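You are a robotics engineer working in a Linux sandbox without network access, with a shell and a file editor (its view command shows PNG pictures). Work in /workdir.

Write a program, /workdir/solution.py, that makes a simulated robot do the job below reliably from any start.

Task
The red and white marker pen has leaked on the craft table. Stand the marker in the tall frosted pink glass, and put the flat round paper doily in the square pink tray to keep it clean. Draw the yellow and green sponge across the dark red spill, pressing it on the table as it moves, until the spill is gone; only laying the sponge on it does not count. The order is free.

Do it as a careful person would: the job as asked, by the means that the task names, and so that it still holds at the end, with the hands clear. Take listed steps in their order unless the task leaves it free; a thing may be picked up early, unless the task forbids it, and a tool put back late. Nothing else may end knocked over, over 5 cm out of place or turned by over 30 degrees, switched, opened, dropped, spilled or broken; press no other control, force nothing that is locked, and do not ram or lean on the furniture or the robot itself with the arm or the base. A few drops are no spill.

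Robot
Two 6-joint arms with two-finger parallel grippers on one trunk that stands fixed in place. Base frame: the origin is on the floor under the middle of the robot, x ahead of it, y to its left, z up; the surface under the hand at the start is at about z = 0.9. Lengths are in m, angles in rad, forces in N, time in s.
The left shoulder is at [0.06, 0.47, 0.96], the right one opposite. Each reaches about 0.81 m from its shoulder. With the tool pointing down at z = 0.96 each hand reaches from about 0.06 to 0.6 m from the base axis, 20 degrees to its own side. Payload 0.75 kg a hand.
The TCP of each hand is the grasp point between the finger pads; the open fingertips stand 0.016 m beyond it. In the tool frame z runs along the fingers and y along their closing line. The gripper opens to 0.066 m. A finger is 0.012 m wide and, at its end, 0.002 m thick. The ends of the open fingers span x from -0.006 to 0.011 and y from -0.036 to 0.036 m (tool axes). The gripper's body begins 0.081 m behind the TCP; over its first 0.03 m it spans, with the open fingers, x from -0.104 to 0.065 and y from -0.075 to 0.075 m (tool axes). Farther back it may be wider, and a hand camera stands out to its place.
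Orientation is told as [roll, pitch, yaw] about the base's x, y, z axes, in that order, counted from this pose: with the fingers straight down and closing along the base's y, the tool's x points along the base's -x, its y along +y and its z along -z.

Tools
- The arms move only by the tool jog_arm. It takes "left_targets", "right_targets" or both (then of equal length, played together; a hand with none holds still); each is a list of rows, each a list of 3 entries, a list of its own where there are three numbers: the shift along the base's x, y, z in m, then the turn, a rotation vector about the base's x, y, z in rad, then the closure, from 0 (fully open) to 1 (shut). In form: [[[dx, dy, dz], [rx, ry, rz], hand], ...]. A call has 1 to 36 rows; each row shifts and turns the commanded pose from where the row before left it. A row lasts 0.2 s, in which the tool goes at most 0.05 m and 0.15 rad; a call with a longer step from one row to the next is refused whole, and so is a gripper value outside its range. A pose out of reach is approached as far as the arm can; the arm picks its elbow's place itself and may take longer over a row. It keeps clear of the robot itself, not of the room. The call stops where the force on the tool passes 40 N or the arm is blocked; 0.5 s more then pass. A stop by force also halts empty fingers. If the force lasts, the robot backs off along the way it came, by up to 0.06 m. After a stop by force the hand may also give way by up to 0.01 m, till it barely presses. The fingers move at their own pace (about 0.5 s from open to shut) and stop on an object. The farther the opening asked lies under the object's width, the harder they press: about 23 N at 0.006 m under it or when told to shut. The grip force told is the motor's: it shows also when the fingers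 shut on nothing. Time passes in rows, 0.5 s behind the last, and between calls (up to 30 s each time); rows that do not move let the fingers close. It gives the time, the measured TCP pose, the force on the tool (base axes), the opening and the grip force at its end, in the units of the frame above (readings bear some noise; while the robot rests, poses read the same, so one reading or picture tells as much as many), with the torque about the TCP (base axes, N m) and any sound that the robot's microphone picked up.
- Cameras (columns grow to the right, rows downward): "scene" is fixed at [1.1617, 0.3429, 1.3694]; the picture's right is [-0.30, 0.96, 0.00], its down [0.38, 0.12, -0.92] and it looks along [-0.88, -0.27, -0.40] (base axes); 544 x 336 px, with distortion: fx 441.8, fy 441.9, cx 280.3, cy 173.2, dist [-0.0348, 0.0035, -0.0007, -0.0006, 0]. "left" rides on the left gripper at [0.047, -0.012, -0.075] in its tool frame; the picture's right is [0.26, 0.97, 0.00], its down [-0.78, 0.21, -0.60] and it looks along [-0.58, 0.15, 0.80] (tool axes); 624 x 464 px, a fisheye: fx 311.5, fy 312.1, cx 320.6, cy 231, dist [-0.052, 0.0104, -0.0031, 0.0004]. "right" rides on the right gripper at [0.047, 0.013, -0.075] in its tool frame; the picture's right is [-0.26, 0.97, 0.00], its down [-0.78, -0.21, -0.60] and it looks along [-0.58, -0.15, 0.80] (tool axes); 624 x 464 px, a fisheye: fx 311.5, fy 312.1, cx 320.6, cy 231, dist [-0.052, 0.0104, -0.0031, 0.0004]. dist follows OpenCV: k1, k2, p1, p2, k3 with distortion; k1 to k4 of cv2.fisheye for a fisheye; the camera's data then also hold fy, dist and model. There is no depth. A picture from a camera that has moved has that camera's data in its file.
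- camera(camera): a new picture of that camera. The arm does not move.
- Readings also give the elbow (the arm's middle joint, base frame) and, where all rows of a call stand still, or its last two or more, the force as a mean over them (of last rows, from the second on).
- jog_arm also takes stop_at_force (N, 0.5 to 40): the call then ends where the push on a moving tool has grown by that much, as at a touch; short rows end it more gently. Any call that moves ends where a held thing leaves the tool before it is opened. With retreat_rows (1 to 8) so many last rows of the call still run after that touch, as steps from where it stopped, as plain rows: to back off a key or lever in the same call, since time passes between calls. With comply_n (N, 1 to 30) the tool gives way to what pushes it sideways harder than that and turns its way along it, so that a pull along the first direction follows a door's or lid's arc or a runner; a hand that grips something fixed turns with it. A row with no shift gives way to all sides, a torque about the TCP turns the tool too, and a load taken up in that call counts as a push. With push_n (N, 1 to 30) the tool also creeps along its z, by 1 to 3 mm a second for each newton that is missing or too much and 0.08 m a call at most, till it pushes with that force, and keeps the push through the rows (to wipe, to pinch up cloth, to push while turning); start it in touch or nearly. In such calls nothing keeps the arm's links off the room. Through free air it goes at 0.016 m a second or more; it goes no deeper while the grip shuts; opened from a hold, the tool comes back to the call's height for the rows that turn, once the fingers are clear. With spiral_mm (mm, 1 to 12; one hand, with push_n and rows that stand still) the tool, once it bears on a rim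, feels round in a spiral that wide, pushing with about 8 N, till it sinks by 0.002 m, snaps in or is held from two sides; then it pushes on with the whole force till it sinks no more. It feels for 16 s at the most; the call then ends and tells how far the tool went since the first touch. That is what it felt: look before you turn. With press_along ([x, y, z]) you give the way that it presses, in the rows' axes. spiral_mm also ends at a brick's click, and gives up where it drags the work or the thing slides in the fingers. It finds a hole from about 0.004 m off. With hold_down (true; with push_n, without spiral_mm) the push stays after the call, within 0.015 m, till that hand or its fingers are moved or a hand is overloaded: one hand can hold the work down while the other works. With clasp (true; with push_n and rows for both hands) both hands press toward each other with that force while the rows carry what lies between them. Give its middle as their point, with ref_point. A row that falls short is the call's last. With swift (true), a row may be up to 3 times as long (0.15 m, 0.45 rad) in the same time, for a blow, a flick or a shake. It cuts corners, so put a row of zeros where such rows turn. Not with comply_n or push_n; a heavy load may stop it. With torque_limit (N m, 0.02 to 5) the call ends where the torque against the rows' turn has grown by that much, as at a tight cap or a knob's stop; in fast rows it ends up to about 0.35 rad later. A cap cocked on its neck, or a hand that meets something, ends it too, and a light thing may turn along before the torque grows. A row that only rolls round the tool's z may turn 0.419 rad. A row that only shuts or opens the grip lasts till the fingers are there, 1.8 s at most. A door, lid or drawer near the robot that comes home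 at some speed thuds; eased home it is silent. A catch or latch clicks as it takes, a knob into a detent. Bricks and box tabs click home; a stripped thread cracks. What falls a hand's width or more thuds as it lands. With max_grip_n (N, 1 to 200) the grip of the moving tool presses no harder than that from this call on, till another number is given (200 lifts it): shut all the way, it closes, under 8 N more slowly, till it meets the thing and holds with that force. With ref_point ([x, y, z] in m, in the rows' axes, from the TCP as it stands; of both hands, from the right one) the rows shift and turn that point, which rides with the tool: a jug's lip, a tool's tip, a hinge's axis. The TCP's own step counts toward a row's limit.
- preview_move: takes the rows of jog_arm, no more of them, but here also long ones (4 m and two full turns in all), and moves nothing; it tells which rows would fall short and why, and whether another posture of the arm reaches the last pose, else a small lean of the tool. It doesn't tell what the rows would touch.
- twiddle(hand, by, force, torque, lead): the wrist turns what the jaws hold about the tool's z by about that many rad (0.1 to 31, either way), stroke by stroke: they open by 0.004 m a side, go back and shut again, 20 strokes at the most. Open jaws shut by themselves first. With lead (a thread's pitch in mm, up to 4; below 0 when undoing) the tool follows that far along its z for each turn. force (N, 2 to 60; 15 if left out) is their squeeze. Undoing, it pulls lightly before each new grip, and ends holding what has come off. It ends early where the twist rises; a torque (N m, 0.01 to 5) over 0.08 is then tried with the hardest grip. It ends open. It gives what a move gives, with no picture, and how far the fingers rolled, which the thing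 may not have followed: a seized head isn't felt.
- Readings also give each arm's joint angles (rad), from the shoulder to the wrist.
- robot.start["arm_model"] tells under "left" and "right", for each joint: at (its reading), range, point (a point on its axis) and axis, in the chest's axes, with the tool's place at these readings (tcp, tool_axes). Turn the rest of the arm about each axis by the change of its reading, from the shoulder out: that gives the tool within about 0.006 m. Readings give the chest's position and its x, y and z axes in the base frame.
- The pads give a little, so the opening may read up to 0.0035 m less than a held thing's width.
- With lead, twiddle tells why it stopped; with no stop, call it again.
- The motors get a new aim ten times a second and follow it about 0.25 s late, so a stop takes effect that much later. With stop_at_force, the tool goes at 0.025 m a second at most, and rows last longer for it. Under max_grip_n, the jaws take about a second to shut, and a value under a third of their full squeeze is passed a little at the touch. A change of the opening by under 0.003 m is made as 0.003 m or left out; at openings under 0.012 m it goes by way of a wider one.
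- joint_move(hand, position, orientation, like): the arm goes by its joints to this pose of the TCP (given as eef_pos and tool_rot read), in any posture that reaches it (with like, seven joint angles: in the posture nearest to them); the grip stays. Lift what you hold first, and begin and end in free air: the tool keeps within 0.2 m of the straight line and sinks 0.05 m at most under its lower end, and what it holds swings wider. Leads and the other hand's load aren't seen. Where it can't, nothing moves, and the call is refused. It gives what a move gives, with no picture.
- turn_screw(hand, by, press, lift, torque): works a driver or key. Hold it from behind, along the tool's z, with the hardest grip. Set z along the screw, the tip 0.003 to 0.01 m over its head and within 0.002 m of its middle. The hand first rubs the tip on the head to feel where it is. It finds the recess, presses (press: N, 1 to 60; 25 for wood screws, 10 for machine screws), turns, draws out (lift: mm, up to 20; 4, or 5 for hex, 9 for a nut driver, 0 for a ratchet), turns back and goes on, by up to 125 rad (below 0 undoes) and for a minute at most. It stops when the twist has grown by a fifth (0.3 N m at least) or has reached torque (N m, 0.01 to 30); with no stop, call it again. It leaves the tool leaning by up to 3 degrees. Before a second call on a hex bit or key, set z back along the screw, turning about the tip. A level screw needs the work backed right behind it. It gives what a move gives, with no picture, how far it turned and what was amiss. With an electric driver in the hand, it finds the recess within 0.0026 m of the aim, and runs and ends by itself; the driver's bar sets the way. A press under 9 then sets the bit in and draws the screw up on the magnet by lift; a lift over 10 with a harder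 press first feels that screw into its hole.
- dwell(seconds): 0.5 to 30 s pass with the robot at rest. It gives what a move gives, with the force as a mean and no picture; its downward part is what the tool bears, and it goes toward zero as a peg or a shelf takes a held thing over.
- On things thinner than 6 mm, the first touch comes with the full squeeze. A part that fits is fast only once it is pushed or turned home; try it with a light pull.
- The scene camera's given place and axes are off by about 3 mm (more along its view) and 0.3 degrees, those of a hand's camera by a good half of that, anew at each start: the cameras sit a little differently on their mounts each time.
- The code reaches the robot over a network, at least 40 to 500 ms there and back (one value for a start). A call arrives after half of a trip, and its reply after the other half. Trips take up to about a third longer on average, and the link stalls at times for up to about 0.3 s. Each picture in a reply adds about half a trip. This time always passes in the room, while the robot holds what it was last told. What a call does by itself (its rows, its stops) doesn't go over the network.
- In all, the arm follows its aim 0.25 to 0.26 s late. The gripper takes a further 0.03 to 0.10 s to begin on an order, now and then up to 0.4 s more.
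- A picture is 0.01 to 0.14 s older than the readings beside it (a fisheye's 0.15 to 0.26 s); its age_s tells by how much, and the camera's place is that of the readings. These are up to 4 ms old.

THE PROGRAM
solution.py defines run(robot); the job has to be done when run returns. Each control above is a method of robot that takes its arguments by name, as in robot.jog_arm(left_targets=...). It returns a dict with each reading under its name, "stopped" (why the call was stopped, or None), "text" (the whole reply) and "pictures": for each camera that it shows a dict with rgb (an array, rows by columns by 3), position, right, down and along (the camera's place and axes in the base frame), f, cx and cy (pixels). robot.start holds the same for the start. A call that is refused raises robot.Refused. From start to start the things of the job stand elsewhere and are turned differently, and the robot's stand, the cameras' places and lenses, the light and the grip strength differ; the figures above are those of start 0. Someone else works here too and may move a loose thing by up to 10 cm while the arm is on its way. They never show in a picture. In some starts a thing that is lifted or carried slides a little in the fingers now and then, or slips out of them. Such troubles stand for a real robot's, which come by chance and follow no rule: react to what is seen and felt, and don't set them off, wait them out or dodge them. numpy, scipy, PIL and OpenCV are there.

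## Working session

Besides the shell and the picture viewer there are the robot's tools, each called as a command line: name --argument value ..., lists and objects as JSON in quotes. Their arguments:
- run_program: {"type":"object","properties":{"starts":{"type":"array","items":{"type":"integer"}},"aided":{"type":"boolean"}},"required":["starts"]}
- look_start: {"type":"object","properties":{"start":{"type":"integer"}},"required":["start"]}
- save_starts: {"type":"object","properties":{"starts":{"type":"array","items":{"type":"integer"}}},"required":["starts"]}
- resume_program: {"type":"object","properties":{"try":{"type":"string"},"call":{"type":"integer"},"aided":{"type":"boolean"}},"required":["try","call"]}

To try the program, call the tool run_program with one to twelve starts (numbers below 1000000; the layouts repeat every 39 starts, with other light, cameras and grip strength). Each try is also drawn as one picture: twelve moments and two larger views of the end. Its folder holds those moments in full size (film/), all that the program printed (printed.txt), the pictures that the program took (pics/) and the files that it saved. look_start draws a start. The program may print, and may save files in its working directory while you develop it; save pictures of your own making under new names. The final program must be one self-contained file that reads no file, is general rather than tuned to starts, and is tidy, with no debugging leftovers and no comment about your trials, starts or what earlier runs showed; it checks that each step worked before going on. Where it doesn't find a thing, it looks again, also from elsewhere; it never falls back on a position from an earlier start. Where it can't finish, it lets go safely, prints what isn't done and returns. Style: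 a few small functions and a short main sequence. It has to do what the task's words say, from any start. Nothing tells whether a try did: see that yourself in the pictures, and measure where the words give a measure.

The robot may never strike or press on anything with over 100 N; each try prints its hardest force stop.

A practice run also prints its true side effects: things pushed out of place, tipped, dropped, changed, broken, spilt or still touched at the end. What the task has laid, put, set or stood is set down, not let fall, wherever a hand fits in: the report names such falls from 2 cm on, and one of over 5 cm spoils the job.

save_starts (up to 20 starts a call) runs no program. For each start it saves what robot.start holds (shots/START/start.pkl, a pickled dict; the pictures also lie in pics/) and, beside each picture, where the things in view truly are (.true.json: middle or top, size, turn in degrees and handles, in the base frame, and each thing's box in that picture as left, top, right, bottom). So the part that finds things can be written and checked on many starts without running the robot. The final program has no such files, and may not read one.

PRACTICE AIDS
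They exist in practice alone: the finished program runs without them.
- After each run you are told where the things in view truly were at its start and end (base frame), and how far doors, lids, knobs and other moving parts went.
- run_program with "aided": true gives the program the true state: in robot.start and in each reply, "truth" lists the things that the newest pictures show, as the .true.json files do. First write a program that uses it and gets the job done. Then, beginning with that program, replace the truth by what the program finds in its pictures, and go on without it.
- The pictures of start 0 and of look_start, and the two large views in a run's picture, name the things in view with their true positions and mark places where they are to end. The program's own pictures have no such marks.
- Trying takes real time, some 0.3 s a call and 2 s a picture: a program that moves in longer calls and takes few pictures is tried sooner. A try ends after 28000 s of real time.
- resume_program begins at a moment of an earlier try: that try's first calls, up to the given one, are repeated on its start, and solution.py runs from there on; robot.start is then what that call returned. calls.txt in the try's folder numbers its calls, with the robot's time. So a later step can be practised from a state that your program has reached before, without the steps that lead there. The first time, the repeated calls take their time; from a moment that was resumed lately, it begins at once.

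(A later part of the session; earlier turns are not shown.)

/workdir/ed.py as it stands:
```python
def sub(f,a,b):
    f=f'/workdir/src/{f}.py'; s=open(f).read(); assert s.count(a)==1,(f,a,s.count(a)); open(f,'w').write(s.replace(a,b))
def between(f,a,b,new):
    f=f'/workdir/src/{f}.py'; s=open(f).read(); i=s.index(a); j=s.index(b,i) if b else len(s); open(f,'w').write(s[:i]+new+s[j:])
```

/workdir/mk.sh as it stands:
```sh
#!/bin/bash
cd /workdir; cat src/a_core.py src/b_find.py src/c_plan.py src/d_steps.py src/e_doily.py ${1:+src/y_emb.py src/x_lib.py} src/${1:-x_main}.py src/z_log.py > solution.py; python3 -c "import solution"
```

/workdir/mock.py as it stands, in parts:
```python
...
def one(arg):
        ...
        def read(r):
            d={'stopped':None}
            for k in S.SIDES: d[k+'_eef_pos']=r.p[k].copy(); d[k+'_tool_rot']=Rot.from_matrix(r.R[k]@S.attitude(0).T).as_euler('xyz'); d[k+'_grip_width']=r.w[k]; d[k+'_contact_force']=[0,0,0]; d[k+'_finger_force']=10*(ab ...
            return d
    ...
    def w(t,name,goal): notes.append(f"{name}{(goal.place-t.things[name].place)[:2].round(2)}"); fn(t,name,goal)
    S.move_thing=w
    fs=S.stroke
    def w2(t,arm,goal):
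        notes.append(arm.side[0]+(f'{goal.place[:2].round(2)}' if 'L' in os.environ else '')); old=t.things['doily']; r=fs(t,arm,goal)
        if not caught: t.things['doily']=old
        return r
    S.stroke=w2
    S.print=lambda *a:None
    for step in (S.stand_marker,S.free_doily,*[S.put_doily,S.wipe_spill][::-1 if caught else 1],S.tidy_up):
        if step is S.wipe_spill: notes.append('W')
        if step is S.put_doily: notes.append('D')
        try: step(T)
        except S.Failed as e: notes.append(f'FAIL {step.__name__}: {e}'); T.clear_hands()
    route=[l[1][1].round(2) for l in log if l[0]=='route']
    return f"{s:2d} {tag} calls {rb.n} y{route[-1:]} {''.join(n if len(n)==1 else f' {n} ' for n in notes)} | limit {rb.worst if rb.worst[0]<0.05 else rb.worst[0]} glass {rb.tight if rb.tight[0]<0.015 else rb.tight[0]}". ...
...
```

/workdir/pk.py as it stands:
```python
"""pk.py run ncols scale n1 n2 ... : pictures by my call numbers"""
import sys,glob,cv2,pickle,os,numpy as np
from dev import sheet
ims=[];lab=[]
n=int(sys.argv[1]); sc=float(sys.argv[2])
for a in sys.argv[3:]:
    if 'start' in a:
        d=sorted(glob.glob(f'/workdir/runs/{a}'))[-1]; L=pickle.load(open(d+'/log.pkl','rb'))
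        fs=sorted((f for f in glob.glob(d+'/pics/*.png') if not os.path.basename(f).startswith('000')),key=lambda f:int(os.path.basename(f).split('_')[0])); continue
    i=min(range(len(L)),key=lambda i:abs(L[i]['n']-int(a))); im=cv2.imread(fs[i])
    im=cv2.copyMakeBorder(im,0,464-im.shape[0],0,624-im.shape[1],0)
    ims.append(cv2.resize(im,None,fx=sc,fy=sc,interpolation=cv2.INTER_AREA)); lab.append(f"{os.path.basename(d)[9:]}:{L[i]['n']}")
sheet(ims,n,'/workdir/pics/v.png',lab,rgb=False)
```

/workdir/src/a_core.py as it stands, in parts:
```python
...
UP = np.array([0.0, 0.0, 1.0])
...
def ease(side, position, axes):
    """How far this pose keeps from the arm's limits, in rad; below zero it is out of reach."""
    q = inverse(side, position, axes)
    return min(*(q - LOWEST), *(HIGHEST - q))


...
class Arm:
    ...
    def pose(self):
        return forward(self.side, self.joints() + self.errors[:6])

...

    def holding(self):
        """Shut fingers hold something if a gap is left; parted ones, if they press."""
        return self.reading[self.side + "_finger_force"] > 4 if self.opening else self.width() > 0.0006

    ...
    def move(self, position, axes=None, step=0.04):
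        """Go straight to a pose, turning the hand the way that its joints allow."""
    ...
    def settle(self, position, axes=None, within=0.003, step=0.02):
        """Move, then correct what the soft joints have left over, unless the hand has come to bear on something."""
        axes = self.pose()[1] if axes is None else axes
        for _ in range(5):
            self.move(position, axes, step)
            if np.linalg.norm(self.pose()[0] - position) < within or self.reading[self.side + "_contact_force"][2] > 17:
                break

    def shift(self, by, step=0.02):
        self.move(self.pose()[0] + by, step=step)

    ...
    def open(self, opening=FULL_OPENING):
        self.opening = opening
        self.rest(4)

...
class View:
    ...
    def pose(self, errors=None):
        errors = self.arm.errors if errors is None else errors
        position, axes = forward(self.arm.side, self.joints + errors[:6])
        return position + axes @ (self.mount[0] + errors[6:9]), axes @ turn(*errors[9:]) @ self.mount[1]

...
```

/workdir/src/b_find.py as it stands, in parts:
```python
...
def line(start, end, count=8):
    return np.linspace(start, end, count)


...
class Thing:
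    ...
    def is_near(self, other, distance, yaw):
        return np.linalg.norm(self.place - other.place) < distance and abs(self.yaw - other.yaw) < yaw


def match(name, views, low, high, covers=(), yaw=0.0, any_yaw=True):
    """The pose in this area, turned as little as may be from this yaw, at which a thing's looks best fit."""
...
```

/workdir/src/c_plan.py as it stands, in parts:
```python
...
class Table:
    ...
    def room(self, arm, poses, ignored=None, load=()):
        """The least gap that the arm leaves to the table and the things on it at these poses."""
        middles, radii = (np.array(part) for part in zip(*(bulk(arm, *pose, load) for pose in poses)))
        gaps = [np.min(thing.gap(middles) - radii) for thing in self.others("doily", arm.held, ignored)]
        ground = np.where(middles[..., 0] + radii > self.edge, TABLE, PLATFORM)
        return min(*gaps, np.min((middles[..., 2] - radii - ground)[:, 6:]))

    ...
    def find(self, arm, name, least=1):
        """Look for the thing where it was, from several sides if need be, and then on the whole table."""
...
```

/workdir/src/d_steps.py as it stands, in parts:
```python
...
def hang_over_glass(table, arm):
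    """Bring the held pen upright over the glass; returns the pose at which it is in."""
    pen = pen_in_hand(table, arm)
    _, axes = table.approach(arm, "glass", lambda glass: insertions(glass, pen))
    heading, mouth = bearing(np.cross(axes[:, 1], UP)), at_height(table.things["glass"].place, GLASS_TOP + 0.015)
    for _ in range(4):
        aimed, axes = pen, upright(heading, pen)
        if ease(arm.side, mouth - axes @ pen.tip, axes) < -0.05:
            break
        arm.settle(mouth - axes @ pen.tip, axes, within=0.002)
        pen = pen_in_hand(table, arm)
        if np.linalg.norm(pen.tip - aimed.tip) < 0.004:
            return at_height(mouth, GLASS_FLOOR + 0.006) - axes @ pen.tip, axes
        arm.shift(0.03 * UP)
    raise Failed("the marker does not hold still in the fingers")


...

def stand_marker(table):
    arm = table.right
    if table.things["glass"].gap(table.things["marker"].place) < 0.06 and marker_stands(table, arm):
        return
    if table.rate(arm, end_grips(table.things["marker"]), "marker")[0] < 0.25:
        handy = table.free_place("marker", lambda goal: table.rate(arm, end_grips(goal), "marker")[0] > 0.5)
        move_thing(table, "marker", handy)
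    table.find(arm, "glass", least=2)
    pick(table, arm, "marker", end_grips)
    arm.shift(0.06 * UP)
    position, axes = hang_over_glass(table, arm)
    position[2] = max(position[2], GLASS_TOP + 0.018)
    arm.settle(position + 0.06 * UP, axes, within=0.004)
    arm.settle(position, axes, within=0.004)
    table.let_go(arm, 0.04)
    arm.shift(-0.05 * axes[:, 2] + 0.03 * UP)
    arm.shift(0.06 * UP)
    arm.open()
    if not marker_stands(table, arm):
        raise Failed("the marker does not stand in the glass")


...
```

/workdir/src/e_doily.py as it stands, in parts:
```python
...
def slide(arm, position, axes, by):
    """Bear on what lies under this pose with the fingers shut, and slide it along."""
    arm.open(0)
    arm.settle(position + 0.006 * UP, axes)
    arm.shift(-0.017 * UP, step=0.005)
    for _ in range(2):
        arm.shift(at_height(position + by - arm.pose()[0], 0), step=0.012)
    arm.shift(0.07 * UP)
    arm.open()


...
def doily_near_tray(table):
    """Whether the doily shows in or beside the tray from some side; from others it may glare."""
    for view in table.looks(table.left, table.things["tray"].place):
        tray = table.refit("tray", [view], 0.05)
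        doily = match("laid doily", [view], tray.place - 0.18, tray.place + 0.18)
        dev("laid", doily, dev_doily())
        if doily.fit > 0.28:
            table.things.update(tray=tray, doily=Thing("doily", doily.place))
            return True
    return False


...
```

View /workdir/runs/049_start149/film.png

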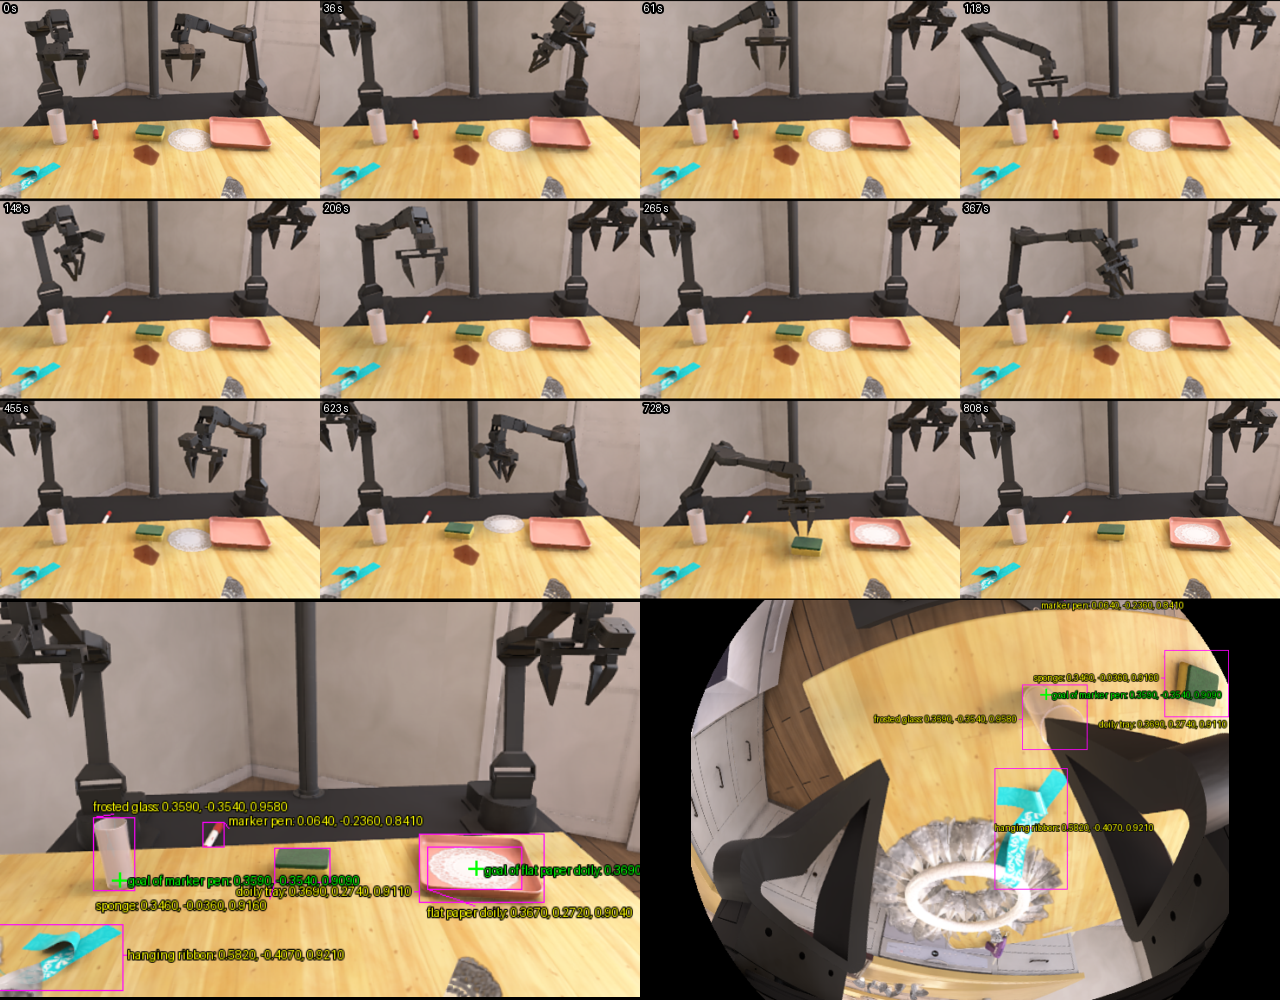

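```bash
cd /workdir; python3 - <<'E'
import glob,re
for f in sorted(glob.glob('runs/0[2-9]*/moves.txt')):
    L=open(f).read().split('\n')
    for i,l in enumerate(L):
        if re.search(r' r t=.*w 0.0 .*left the tool',l):
            a=next((x for x in L[:i][::-1] if 'marker' in x and 'true' in x),''); b=next((x for x in L[i:] if 'fit marker' in x and 'true' in x),'')
            print(f[5:-10],re.search(r'\[.*?\]',l)[0],a[a.find('true'):],'->',b[b.find('true'):])
E
grep -h "fit marker 1 0 \|fit tray 1 0 " runs/049*/moves.txt | awk '{print $3,$7}' | tr '\n' ' '
```

```text
022_start42 [ 0.2914 -0.448   1.0772] true [0.335, -0.414, 0.91] -142.0 90 -> true [0.324, -0.417, 0.91] -143.0 90
022_start45 [ 0.3141 -0.1757  0.9664] true [0.365, -0.165, 0.909] -173.0 0 -> true [0.365, -0.17, 0.909] -173.0 0
022_start60 [ 0.2516 -0.2332  0.9703] true [0.304, -0.25, 0.91] 154.0 36 -> true [0.303, -0.253, 0.91] 155.0 36
045_start100 [ 0.5612 -0.2908  1.1179] true [0.63, -0.25, 0.91] 34.0 126 -> true [0.59, -0.273, 0.91] 37.0 126
045_start103 [ 0.4184 -0.2457  1.1469] true [0.47, -0.225, 0.909] 17.0 0 -> true [0.403, -0.254, 0.909] 23.0 18
045_start103 [ 0.4525 -0.2413  0.9691] true [0.403, -0.254, 0.909] 23.0 18 -> true [0.402, -0.251, 0.91] 14.0 36
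045_start117 [ 0.4745 -0.2307  0.9598] true [0.539, -0.223, 0.909] -1.0 0 -> true [0.531, -0.227, 0.909] -3.0 0
049_start149 [ 0.2339 -0.2552  1.1289] true [0.291, -0.246, 0.909] 13.0 0 -> true [0.064, -0.236, 0.841] 172.0 36
marker 0.63 marker 0.65 marker 0.54 tray 0.36 marker 0.54 marker 0.53 marker 0.49 tray 0.51 tray 0.36 tray 0.59 tray 0.39 tray 0.40 marker 0.68 marker 0.62 marker 0.65 marker 0.59 tray 0.40 marker 0.64 marker 0.57 tray 0.39 marker 0.57 marker 0.56 marker 0.54 tray 0.37 tray 0.38 tray 0.28 tray 0.38 tray 0.30 tray 0.41 marker -0.24 marker 0.59 marker 0.59 marker 0.58 tray 0.46 marker 0.71 marker 0.64 tray 0.41 marker 0.67 marker 0.55 tray 0.40 marker -0.38 marker 0.57 marker 0.54 tray 0.57 tray 0.40 tray 0.59 tray 0.42 tray 0.42 marker 0.51 marker 0.42 tray 0.25 marker 0.59 marker 0.55 tray 0.43 tray 0.32 tray 0.58 tray 0.41 tray 0.46 marker 0.52 marker 0.50 tray 0.43 
```

```bash
cd /workdir; python3 - <<'E'
import glob,re
for f in sorted(glob.glob('runs/04[5-9]*/moves.txt')):
    L=[l for l in open(f).read().split('\n') if re.match(r'\d+ l ',l)]
    for i,l in enumerate(L):
        m=re.match(r'\d+ l t=\S+ (\d+) \[(.*?)\] \[(.*?)\] F \[(.*?)\] w (\S+)',l); p=[float(x) for x in m[2].split()]
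        if m[1]=='4' and float(m[5])<0.001 and p[2]<0.925 and float(m[3].split()[2])<-0.7 and re.search(r'w 0.0 ',L[i-1]):
            g=lambda l:(round(float(re.search(r'\[(.*?)\]',l)[1].split()[2]),4),float(re.search(r'F \[(.*?)\]',l)[1].split(',')[2]))
            print(f[9:-10],round(p[0],2),round(p[1],2),m[3].split()[2],*[g(x) for x in L[i-1:i+3]])
E
```

```text
start100 0.44 0.04 -0.95 (0.9252, 2.3) (0.919, 16.2) (0.9184, 13.3) (0.9184, 11.6)
start101 0.39 -0.01 -0.95 (0.9197, 1.6) (0.9197, 10.9) (0.919, 9.2) (0.9192, 9.2)
start102 0.38 -0.01 -0.95 (0.9244, 3.4) (0.9191, 16.8) (0.919, 15.1) (0.919, 14.9)
start103 0.39 0.09 -1. (0.9246, 5.2) (0.9183, 22.5) (0.9179, 20.3) (0.9177, 19.9)
start104 0.39 0.04 -0.99 (0.9235, 6.2) (0.9186, 21.1) (0.9187, 19.7) (0.9185, 19.4)
start105 0.38 0.04 -0.99 (0.9207, -2.9) (0.9184, 19.3) (0.9189, 17.1) (0.9189, 17.5)
start107 0.44 0.04 -0.94 (0.9242, -2.0) (0.92, 15.7) (0.9201, 15.0) (0.9197, 15.4)
start108 0.44 0.04 -0.95 (0.9231, -2.0) (0.9198, 15.5) (0.92, 11.3) (0.9199, 12.8)
start109 0.44 0.04 -0.95 (0.9251, 6.6) (0.92, 18.2) (0.9199, 8.8) (0.9201, 8.1)
start110 0.39 0.09 -1. (0.9214, -2.8) (0.9172, 11.9) (0.9166, 9.2) (0.9164, 9.8)
start111 0.39 0.04 -0.99 (0.9831, 2.8) (0.9232, 6.2) (0.9193, 20.6) (0.9193, 17.6)
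start111 0.39 0.04 -0.98 (0.9232, 6.2) (0.9193, 20.6) (0.9193, 17.6) (0.919, 17.7)
start117 0.43 0.04 -0.94 (0.9231, 2.5) (0.9197, 19.2) (0.9195, 17.1) (0.9194, 18.1)
start102 0.38 -0.01 -0.95 (0.9234, 1.6) (0.9191, 16.1) (0.9191, 15.1) (0.919, 14.8)
start118 0.44 0.04 -0.95 (0.9204, -5.2) (0.9193, 11.7) (0.9192, 6.9) (0.9192, 6.6)
start119 0.44 0.05 -0.94 (0.925, 5.6) (0.92, 18.0) (0.9199, 16.0) (0.92, 17.7)
start121 0.39 0.04 -0.98 (0.9251, 6.3) (0.9193, 20.1) (0.9194, 17.2) (0.9195, 16.6)
start124 0.39 0.04 -0.99 (0.9248, 6.1) (0.919, 18.9) (0.9195, 17.9) (0.9193, 17.0)
start126 0.39 0.09 -1. (0.9204, -2.4) (0.9175, 20.7) (0.9176, 18.4) (0.9176, 18.8)
start127 0.39 0.09 -1. (0.9194, 1.8) (0.9171, 22.2) (0.9176, 21.3) (0.9175, 22.1)
start128 0.4 0.29 -1. (0.9199, -2.0) (0.9157, 24.9) (0.9166, 27.5) (0.9165, 27.1)
start130 0.43 0.05 -0.99 (0.9209, 2.4) (0.913, 12.2) (0.9131, 14.0) (0.913, 15.0)
start132 0.38 0.09 -1. (0.9241, 5.9) (0.9176, 20.9) (0.9176, 20.5) (0.9178, 19.3)
start133 0.44 -0.01 -0.89 (0.9262, -2.4) (0.9204, 11.6) (0.9213, 11.0) (0.921, 10.8)
start134 0.38 -0.01 -0.94 (0.9223, 1.5) (0.9186, 16.8) (0.9195, 15.3) (0.9192, 15.4)
start0 0.43 0.04 -0.95 (0.9254, 4.8) (0.92, 18.2) (0.9196, 16.8) (0.9197, 16.2)
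start22 0.44 0.04 -0.95 (0.9268, 5.6) (0.9185, 14.8) (0.9184, 14.1) (0.9182, 13.9)
start22 0.4 0.31 -1. (0.9249, 3.0) (0.9208, 28.7) (0.9209, 25.7) (0.9208, 25.9)
start5 0.39 0.04 -0.98 (0.9196, 4.0) (0.9197, 14.9) (0.9202, 1.8) (0.9202, 2.9)
start5 0.41 0.17 -1. (0.9254, 5.5) (0.9212, 24.9) (0.9211, 21.1) (0.9207, 20.7)
start7 0.39 0.05 -0.99 (0.9221, -3.0) (0.9182, 16.6) (0.9189, 15.5) (0.9187, 14.5)
start7 0.44 0.28 -1. (0.9256, -2.4) (0.9204, 18.1) (0.9204, 10.8) (0.9205, 10.9)
start0 0.43 0.04 -0.95 (0.925, 4.8) (0.9198, 16.6) (0.9196, 15.8) (0.9196, 16.0)
start22 0.44 0.04 -0.95 (0.9232, 2.8) (0.9183, 15.9) (0.9181, 15.2) (0.9182, 14.7)
start22 0.35 0.15 -1. (0.9238, 5.4) (0.9165, 23.0) (0.9166, 21.3) (0.9166, 22.1)
start7 0.39 0.05 -0.99 (0.9215, 3.3) (0.9181, 18.8) (0.9188, 18.3) (0.9187, 17.3)
start7 0.35 0.16 -1. (0.9215, 5.0) (0.917, 24.6) (0.9173, 15.1) (0.9175, 15.2)
start7 0.32 0.12 -1. (0.9217, 2.7) (0.9171, 22.8) (0.9174, 21.2) (0.9175, 20.1)
start7 0.29 0.12 -1. (0.9171, 22.8) (0.9174, 21.2) (0.9175, 20.1) (0.9575, -8.9)
start136 0.43 0.05 -0.95 (0.9271, 6.2) (0.9203, 12.5) (0.9212, 14.9) (0.9211, 15.4)
start137 0.39 -0.01 -0.95 (0.9221, -0.2) (0.9197, 19.2) (0.9205, 9.0) (0.9205, 8.4)
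start139 0.44 0.04 -0.95 (0.9235, -2.5) (0.9189, 16.0) (0.9187, 13.7) (0.9186, 14.2)
start140 0.39 -0.01 -0.95 (0.9267, 3.1) (0.92, 14.5) (0.9191, 14.1) (0.9191, 13.5)
start141 0.38 -0.0 -0.95 (0.9244, 3.4) (0.9182, 16.5) (0.9182, 13.7) (0.9183, 13.7)
start142 0.39 0.09 -1. (0.9239, 6.1) (0.9181, 19.2) (0.9175, 18.7) (0.9175, 19.3)
start143 0.39 0.04 -0.98 (0.9254, 6.7) (0.9186, 19.6) (0.9182, 18.9) (0.9185, 19.1)
start144 0.38 0.04 -0.99 (0.9206, -2.9) (0.9185, 16.9) (0.9191, 15.7) (0.9192, 15.9)
start145 0.38 0.3 -1. (0.9202, 2.7) (0.9167, 30.4) (0.9176, 28.9) (0.9179, 28.7)
start146 0.44 0.05 -0.95 (0.9254, 3.7) (0.9191, 16.4) (0.9192, 15.9) (0.9193, 14.3)
start146 0.29 0.45 -1. (0.9239, 6.5) (0.916, 1.8) (0.9161, 3.0) (0.97, -7.8)
start149 0.39 0.09 -1. (0.9222, -3.7) (0.9171, 16.7) (0.9164, 15.6) (0.9166, 16.1)
start150 0.39 0.04 -0.98 (0.925, 6.1) (0.9197, 21.0) (0.9202, 19.6) (0.9198, 20.5)
```

```bash
cd /workdir; python3 - <<'E'
from ed import *
sub('e_doily','''        if doily.fit > 0.28:
''','''        if doily.fit > (0.28 if doily.is_near(tray, 0.025, np.inf) else 0.37):
''')
sub('e_doily','''    arm.shift(-0.017 * UP, step=0.005)
''','''    for _ in range(4):
        if arm.pressure() < 15:
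            arm.shift(-0.0045 * UP)
''')
sub('a_core','''self.reading[self.side + "_contact_force"][2] > 17''','''self.pressure() > 17''')
sub('a_core','''    def holding(self):''','''    def pressure(self):
        """How hard the hand bears down, the joints' friction included."""
        return self.reading[self.side + "_contact_force"][2]

    def holding(self):''')
sub('d_steps','''def stand_marker(table):''','''def lift_marker(table, arm):
    """Raise the marker a little, and bring it in from the table's edge, over which it could fall."""
    arm.shift(0.05 * UP)
    start, axes = arm.pose()
    for inside, aside in itertools.product((0.14, 0.1, 0.06), (0, 0.04, -0.04, 0.08, -0.08)):
        spot = np.array([table.edge + inside, start[1] + aside, start[2]])
        way = [(place, axes) for place in line(start, spot)]
        if spot[0] > start[0] and ease(arm.side, spot, axes) > 0.1 and table.room(arm, way[2:], load=arm.load) > 0.02:
            arm.move(spot + 0.01 * UP, step=0.025)
            break


def stand_marker(table):''')
sub('d_steps','''    arm.shift(0.06 * UP)
    position, axes = hang_over_glass''','''    lift_marker(table, arm)
    position, axes = hang_over_glass''')
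s=open('mock.py').read()
s=s.replace("    S.print=lambda *a:None\n","""    S.print=lambda *a:None
    lm=S.lift_marker
    def w3(t,arm): a=arm.pose()[0]; lm(t,arm); notes.append(f'in {a[0]-t.edge:.2f}>{arm.pose()[0][0]-t.edge:.2f}')
    S.lift_marker=w3
""")
open('mock.py','w').write(s)
E
python3 mock.py 0 | sed 's/calls.* in / /; s/\(>0...\).*|/\1/' | tr '\n' ';'
```

```text
 0   0.20>0.20 limit 0.2 glass 0.08; 1   0.14>0.14 limit 0.2 glass 0.122; 2   0.21>0.21 limit 0.18 glass 0.026; 3   0.06>0.14 limit 0.2 glass 0.044; 4   0.07>0.14 limit 0.14 glass 0.098; 5   0.13>0.14 limit 0.1 glass 0.075; 6   0.08>0.14 limit 0.2 glass 0.024; 7   0.28>0.28 limit 0.2 glass 0.063; 8   0.20>0.20 limit 0.13 glass 0.061; 9   0.20>0.20 limit 0.2 glass 0.071;10   0.21>0.21 limit 0.1 glass 0.074;11   0.05>0.14 limit 0.2 glass 0.114;12   0.02>0.14 limit 0.2 glass 0.049;13   0.02>0.14 limit 0.2 glass 0.047;14   0.21>0.21 limit 0.19 glass 0.062;15   0.20>0.20 limit 0.1 glass 0.092;16   0.17>0.17 limit 0.2 glass 0.111;17   0.22>0.22 limit 0.1 glass 0.087;18   0.16>0.16 limit 0.2 glass 0.057;19   0.23>0.23 limit 0.13 glass 0.041;20   0.07>0.14 limit 0.2 glass 0.024;21   0.02>0.06 limit 0.19 glass 0.04;22   0.22>0.22 limit 0.2 glass 0.021;23   0.20>0.20 limit 0.1 glass 0.115;24   0.22>0.22 limit 0.1 glass 0.061;25   0.19>0.19 limit 0.2 glass 0.037;26   0.17>0.17 limit 0.2 glass 0.025;27   0.22>0.22 limit 0.2 glass 0.125;28   0.15>0.15 limit 0.2 glass 0.074;29   0.16>0.16 limit 0.2 glass 0.016;30   0.22>0.22 limit 0.2 glass 0.077;31   0.17>0.17 limit 0.2 glass 0.027;32   0.01>0.14 limit 0.19 glass 0.025;33   0.23>0.23 limit 0.18 glass 0.119;34   0.07>0.14 limit 0.18 glass 0.071;35   0.14>0.14 limit 0.2 glass 0.036;36   0.15>0.15 limit 0.2 glass 0.07;37   0.04>0.14 limit 0.2 glass 0.063;38   0.11>0.14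 limit 0.15 glass 0.063;
```

```bash
cd /workdir; sed -n '/left the tool/,$p' runs/049_start149/moves.txt | grep -B1 "camera right" | grep " r " | awk '{print $1+1,$5,$6,$7,$8}' | head -14 | tr '\n' ';'; python3 pk.py 2 1 049_start149 92 95 10 25
```

```text
86 [ 0.3676 -0.3506 1.1505];89 [ 0.3492 -0.3832 1.1765];92 [ 0.305 -0.2244 1.1066];95 [ 0.2919 -0.2785 1.1268];98 [ 0.2505 -0.2441 1.1307];129 [ 0.255 -0.3986 1.1993];132 [ 0.424 -0.4198 1.1697];135 [ 0.4028 -0.3322 1.1497];138 [ 0.3991 -0.1711 1.128;141 [ 0.2716 -0.0988 1.1403];144 [ 0.369 -0.0401 1.1006];147 [ 0.3679 -0.1645 1.1581];150 [ 0.3275 -0.2852 1.1975];155 [0.3509 0.0184 1.0844] [;
```

View /workdir/pics/v.png

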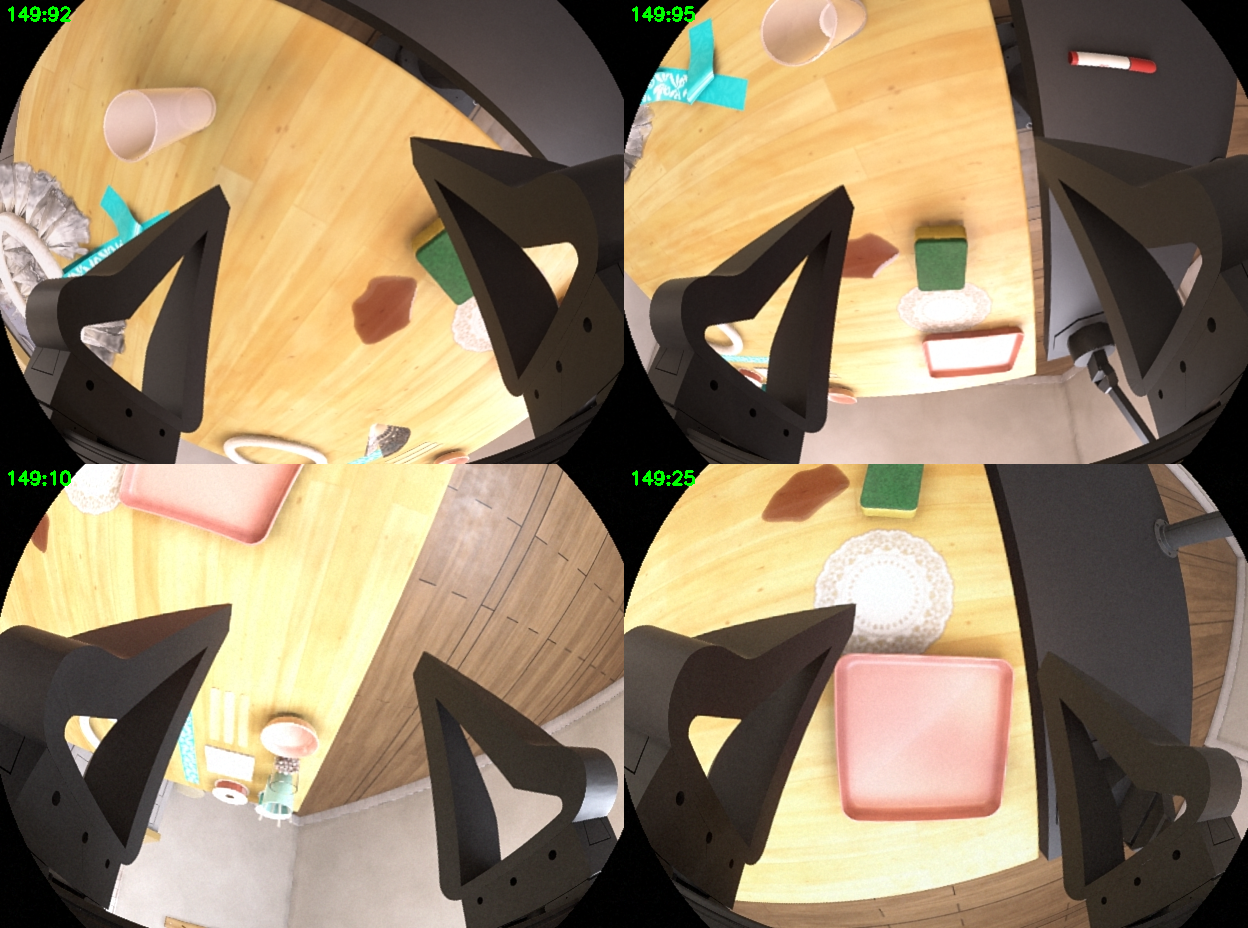

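```bash
cd /workdir; grep -n "MOVED doily tray\|fit tray 1 0.13" runs/042_start74/moves.txt | cut -c1-130; cat runs/042_start74/printed.txt | cut -c1-150 | head; tail -3 runs/042_start74/calls.txt | cut -c1-200; grep -n "MOVED doily tray\|fit tray 1 0.13" runs/037_start34/moves.txt | cut -c1-130
```

```text
22:   # fit tray 1 0.13 fit 0.69 [0.386 0.234] -38 true [0.382, 0.235, 0.911] 142.0 0
26:   # fit tray 1 0.13 fit 0.73 [0.386 0.234] -37 true [0.382, 0.235, 0.911] 142.0 0
54:   # fit tray 1 0.13 fit 0.76 [0.41  0.296] -38 true [0.406, 0.297, 0.911] 142.0 0
185:   # fit tray 1 0.13 fit 0.75 [0.41  0.296] -38 true [0.406, 0.297, 0.911] 142.0 0
189:   # fit tray 1 0.13 fit 0.70 [0.41  0.296] -38 true [0.406, 0.297, 0.911] 142.0 0
198:   # MOVED doily tray [0.406, 0.297, 0.911] [0.453, 0.25, 0.911] 142.0 142.0
219:   # fit tray 1 0.13 fit 0.82 [0.439 0.192] -38 true [0.436, 0.193, 0.911] 142.0 0
The doily clings to the sponge: the two are moved together, and the sponge stays on the tray's rim
freed sp [ 0.276 -0.067  0.916] 70 do [0.378 0.006 0.9  ] 0.902 gap -0.012
the tray did not stay where it was set
laid sp [ 0.244 -0.045  0.916] 26 do [ 0.369 -0.042  0.9  ] 0.902 gap -0.012
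[-0.067 -0.235  0.   ] top 0.902 open 1.0 z [0.9, 0.9, 0.9, 0.9]
172 200.0 s jog_arm
173 201.0 s jog_arm
174 202.9 s jog_arm
22:   # fit tray 1 0.13 fit 0.82 [0.541 0.19 ] -2 true [0.54, 0.19, 0.911] -92.0 0
412:   # MOVED doily tray [0.54, 0.19, 0.911] [0.506, 0.228, 0.911] -92.0 -92.0
```

save_starts --starts '[200,201,202,203,204,205,206,207,208,209,210,211,212,213,214,215,216,217,218,219]'

```text
shots/200: start.pkl, pics/000_scene.true.json, pics/000_right.true.json, pics/000_left.true.json
shots/201: start.pkl, pics/000_scene.true.json, pics/000_right.true.json, pics/000_left.true.json
shots/202: start.pkl, pics/000_scene.true.json, pics/000_right.true.json, pics/000_left.true.json
shots/203: start.pkl, pics/000_scene.true.json, pics/000_right.true.json, pics/000_left.true.json
shots/204: start.pkl, pics/000_scene.true.json, pics/000_right.true.json, pics/000_left.true.json
shots/205: start.pkl, pics/000_scene.true.json, pics/000_right.true.json, pics/000_left.true.json
shots/206: start.pkl, pics/000_scene.true.json, pics/000_right.true.json, pics/000_left.true.json
shots/207: start.pkl, pics/000_scene.true.json, pics/000_right.true.json, pics/000_left.true.json
shots/208: start.pkl, pics/000_scene.true.json, pics/000_right.true.json, pics/000_left.true.json
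shots/209: start.pkl, pics/000_scene.true.json, pics/000_right.true.json, pics/000_left.true.json
shots/210: start.pkl, pics/000_scene.true.json, pics/000_right.true.json, pics/000_left.true.json
shots/211: start.pkl, pics/000_scene.true.json, pics/000_right.true.json, pics/000_left.true.json
shots/212: start.pkl, pics/000_scene.true.json, pics/000_right.true.json, pics/000_left.true.json
shots/213: start.pkl, pics/000_scene.true.json, pics/000_right.true.json, pics/000_left.true.json
shots/214: start.pkl, pics/000_scene.true.json, pics/000_right.true.json, pics/000_left.true.json
shots/215: start.pkl, pics/000_scene.true.json, pics/000_right.true.json, pics/000_left.true.json
shots/216: start.pkl, pics/000_scene.true.json, pics/000_right.true.json, pics/000_left.true.json
shots/217: start.pkl, pics/000_scene.true.json, pics/000_right.true.json, pics/000_left.true.json
shots/218: start.pkl, pics/000_scene.true.json, pics/000_right.true.json, pics/000_left.true.json
shots/219: start.pkl, pics/000_scene.true.json, pics/000_right.true.json, pics/000_left.true.json
```

save_starts --starts '[220,221,222,223,224,225,226,227,228,229,230,231,232,233,234,235,236,237,238,239]'

```text
shots/220: start.pkl, pics/000_scene.true.json, pics/000_right.true.json, pics/000_left.true.json
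shots/221: start.pkl, pics/000_scene.true.json, pics/000_right.true.json, pics/000_left.true.json
shots/222: start.pkl, pics/000_scene.true.json, pics/000_right.true.json, pics/000_left.true.json
shots/223: start.pkl, pics/000_scene.true.json, pics/000_right.true.json, pics/000_left.true.json
shots/224: start.pkl, pics/000_scene.true.json, pics/000_right.true.json, pics/000_left.true.json
shots/225: start.pkl, pics/000_scene.true.json, pics/000_right.true.json, pics/000_left.true.json
shots/226: start.pkl, pics/000_scene.true.json, pics/000_right.true.json, pics/000_left.true.json
shots/227: start.pkl, pics/000_scene.true.json, pics/000_right.true.json, pics/000_left.true.json
shots/228: start.pkl, pics/000_scene.true.json, pics/000_right.true.json, pics/000_left.true.json
shots/229: start.pkl, pics/000_scene.true.json, pics/000_right.true.json, pics/000_left.true.json
shots/230: start.pkl, pics/000_scene.true.json, pics/000_right.true.json, pics/000_left.true.json
shots/231: start.pkl, pics/000_scene.true.json, pics/000_right.true.json, pics/000_left.true.json
shots/232: start.pkl, pics/000_scene.true.json, pics/000_right.true.json, pics/000_left.true.json
shots/233: start.pkl, pics/000_scene.true.json, pics/000_right.true.json, pics/000_left.true.json
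shots/234: start.pkl, pics/000_scene.true.json, pics/000_right.true.json, pics/000_left.true.json
shots/235: start.pkl, pics/000_scene.true.json, pics/000_right.true.json, pics/000_left.true.json
shots/236: start.pkl, pics/000_scene.true.json, pics/000_right.true.json, pics/000_left.true.json
shots/237: start.pkl, pics/000_scene.true.json, pics/000_right.true.json, pics/000_left.true.json
shots/238: start.pkl, pics/000_scene.true.json, pics/000_right.true.json, pics/000_left.true.json
shots/239: start.pkl, pics/000_scene.true.json, pics/000_right.true.json, pics/000_left.true.json
```

save_starts --starts '[240,241,242,243,244,245,246,247,248,249,250,251,252,253,254,255,256,257,258,259]'

```text
shots/240: start.pkl, pics/000_scene.true.json, pics/000_right.true.json, pics/000_left.true.json
shots/241: start.pkl, pics/000_scene.true.json, pics/000_right.true.json, pics/000_left.true.json
shots/242: start.pkl, pics/000_scene.true.json, pics/000_right.true.json, pics/000_left.true.json
shots/243: start.pkl, pics/000_scene.true.json, pics/000_right.true.json, pics/000_left.true.json
shots/244: start.pkl, pics/000_scene.true.json, pics/000_right.true.json, pics/000_left.true.json
shots/245: start.pkl, pics/000_scene.true.json, pics/000_right.true.json, pics/000_left.true.json
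shots/246: start.pkl, pics/000_scene.true.json, pics/000_right.true.json, pics/000_left.true.json
shots/247: start.pkl, pics/000_scene.true.json, pics/000_right.true.json, pics/000_left.true.json
shots/248: start.pkl, pics/000_scene.true.json, pics/000_right.true.json, pics/000_left.true.json
shots/249: start.pkl, pics/000_scene.true.json, pics/000_right.true.json, pics/000_left.true.json
shots/250: start.pkl, pics/000_scene.true.json, pics/000_right.true.json, pics/000_left.true.json
shots/251: start.pkl, pics/000_scene.true.json, pics/000_right.true.json, pics/000_left.true.json
shots/252: start.pkl, pics/000_scene.true.json, pics/000_right.true.json, pics/000_left.true.json
shots/253: start.pkl, pics/000_scene.true.json, pics/000_right.true.json, pics/000_left.true.json
shots/254: start.pkl, pics/000_scene.true.json, pics/000_right.true.json, pics/000_left.true.json
shots/255: start.pkl, pics/000_scene.true.json, pics/000_right.true.json, pics/000_left.true.json
shots/256: start.pkl, pics/000_scene.true.json, pics/000_right.true.json, pics/000_left.true.json
shots/257: start.pkl, pics/000_scene.true.json, pics/000_right.true.json, pics/000_left.true.json
shots/258: start.pkl, pics/000_scene.true.json, pics/000_right.true.json, pics/000_left.true.json
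shots/259: start.pkl, pics/000_scene.true.json, pics/000_right.true.json, pics/000_left.true.json
```

```bash
cd /workdir; cat > light.py <<'E'
import glob,cv2,numpy as np,os
from dev import sheet
rows=[]
for d in glob.glob('shots/*')+glob.glob('runs/04[569]_*'):
    n=int(d.split('start')[-1] if 'start' in d else d.split('/')[1])
    for cam in ('left','right'):
        f=f'{d}/pics/000_{cam}.png'
        if not os.path.exists(f): continue
        im=cv2.imread(f)[...,::-1].astype(float); p=im[30:130,230:400].reshape(-1,3); p=p[(p[:,0]>p[:,2]*1.1)&(p[:,1]>p[:,2]*1.05)|(p.min(1)>240)]
        if len(p)<500: continue
        m=np.median(p,axis=0); g=im[...,1].astype(np.float32)
        rows.append((n,cam,*m,np.log(m[0]/m[1]),np.log(m[1]/m[2]),f))
R=rows
for name,k in (('G',3),('red',5),('yel',6)):
    R=sorted(rows,key=lambda r:r[k]); fmt=lambda r:f'{r[0]}{r[1][0]}:{r[k]:.{0 if k==3 else 2}f}'
    print(name,'low',*map(fmt,R[:8]),'| high',*map(fmt,R[-8:]))
print([ (r[0],r[1][0],int(r[3]),round(r[6],2)) for r in rows if r[0] in (130,119,146,109)])
E
python3 light.py
```

```text
G low 207r:74 259r:79 225r:85 108r:86 100r:91 47r:97 217r:98 119r:98 | high 230l:233 76l:235 14l:239 74l:241 105l:241 11l:244 243l:247 36l:247
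red low 36l:0.03 243l:0.03 204l:0.03 11l:0.04 145l:0.04 74l:0.05 105l:0.05 143l:0.06 | high 118l:0.29 237l:0.29 225r:0.29 38r:0.30 238r:0.30 206r:0.30 119r:0.33 231l:0.37
yel low 231l:0.08 141l:0.11 137l:0.11 42l:0.11 134l:0.12 215l:0.13 212l:0.13 258l:0.14 | high 234r:0.57 228r:0.57 21r:0.57 102r:0.58 102r:0.58 206r:0.58 243r:0.59 9r:0.61
[(109, 'l', 213, np.float64(0.41)), (109, 'r', 180, np.float64(0.48)), (146, 'l', 211, np.float64(0.27)), (146, 'r', 161, np.float64(0.52)), (119, 'l', 200, np.float64(0.41)), (119, 'r', 98, np.float64(0.34)), (130, 'l', 169, np.float64(0.27)), (130, 'r', 230, np.float64(0.51))]
```

```bash
cd /workdir; cat > light.py <<'E'
import glob,cv2,numpy as np,os
from dev import sheet
rows=[]
for d in glob.glob('shots/2??')+glob.glob('runs/04[69]_*'):
    n=int(d.split('start')[-1] if 'start' in d else d.split('/')[1]); st=[]
    for cam in ('left','right'):
        im=cv2.imread(f'{d}/pics/000_{cam}.png')[...,::-1].astype(float); p=im[0:330,150:480].reshape(-1,3); p=p[p[:,0]>110]; q=p[(p[:,1]>p[:,2]*1.15)&(p[:,0]>=p[:,1])]
        m=np.median(q,axis=0); g=cv2.cvtColor(im.astype(np.uint8),cv2.COLOR_RGB2GRAY).astype(np.float32); noise=np.median(np.abs(g-cv2.GaussianBlur(g,(0,0),1))[350:440,20:120])
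        rows.append((n,cam,np.median(p[:,1]),(p[:,1]>249).mean(),np.log(m[0]/m[1]),np.log(m[1]/m[2]),noise,d))
for name,k in (('G',2),('sat',3),('red',4),('yel',5),('noise',6)):
    R=sorted(rows,key=lambda r:r[k]); fmt=lambda r:f'{r[0]}{r[1][0]}:{r[k]:.{0 if k==2 else 2}f}'
    print(name,'low',*map(fmt,R[:7]),'| high',*map(fmt,R[-7:]))
print([(r[0],r[1][0],int(r[2]),round(float(r[3]),2)) for r in rows if r[0] in (130,119,146)])
E
python3 light.py
```

```text
G low 225r:107 119r:117 229l:123 133l:128 237l:130 257l:131 140l:133 | high 127l:247 217l:248 256r:251 119l:252 243l:254 139l:254 146l:254
sat low 256l:0.00 245r:0.00 227l:0.00 233l:0.00 225r:0.00 231l:0.00 207r:0.00 | high 249l:0.47 217l:0.47 119l:0.52 256r:0.54 139l:0.55 146l:0.64 243l:0.67
red low 243l:0.00 256r:0.02 139l:0.03 146l:0.03 254r:0.04 232l:0.04 246l:0.04 | high 124r:0.27 102r:0.28 206r:0.28 225r:0.29 226l:0.29 237l:0.31 119r:0.33
yel low 229l:0.20 214l:0.20 212l:0.20 215l:0.20 226l:0.21 124l:0.21 102l:0.21 | high 243r:0.54 228r:0.54 150r:0.55 118r:0.55 124r:0.56 229r:0.57 102r:0.58
noise low 253r:0.41 258l:0.42 242l:0.42 136l:0.42 150r:0.43 238l:0.43 143l:0.44 | high 243r:1.26 216l:1.29 126r:1.30 212r:1.30 255r:1.31 232r:1.43 219r:1.47
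[(146, 'l', 254, 0.64), (146, 'r', 184, 0.0), (119, 'l', 252, 0.52), (119, 'r', 117, 0.04), (130, 'l', 242, 0.41), (130, 'r', 233, 0.16)]
```

```bash
cd /workdir; ./mk.sh
```

```text
(no output)
```

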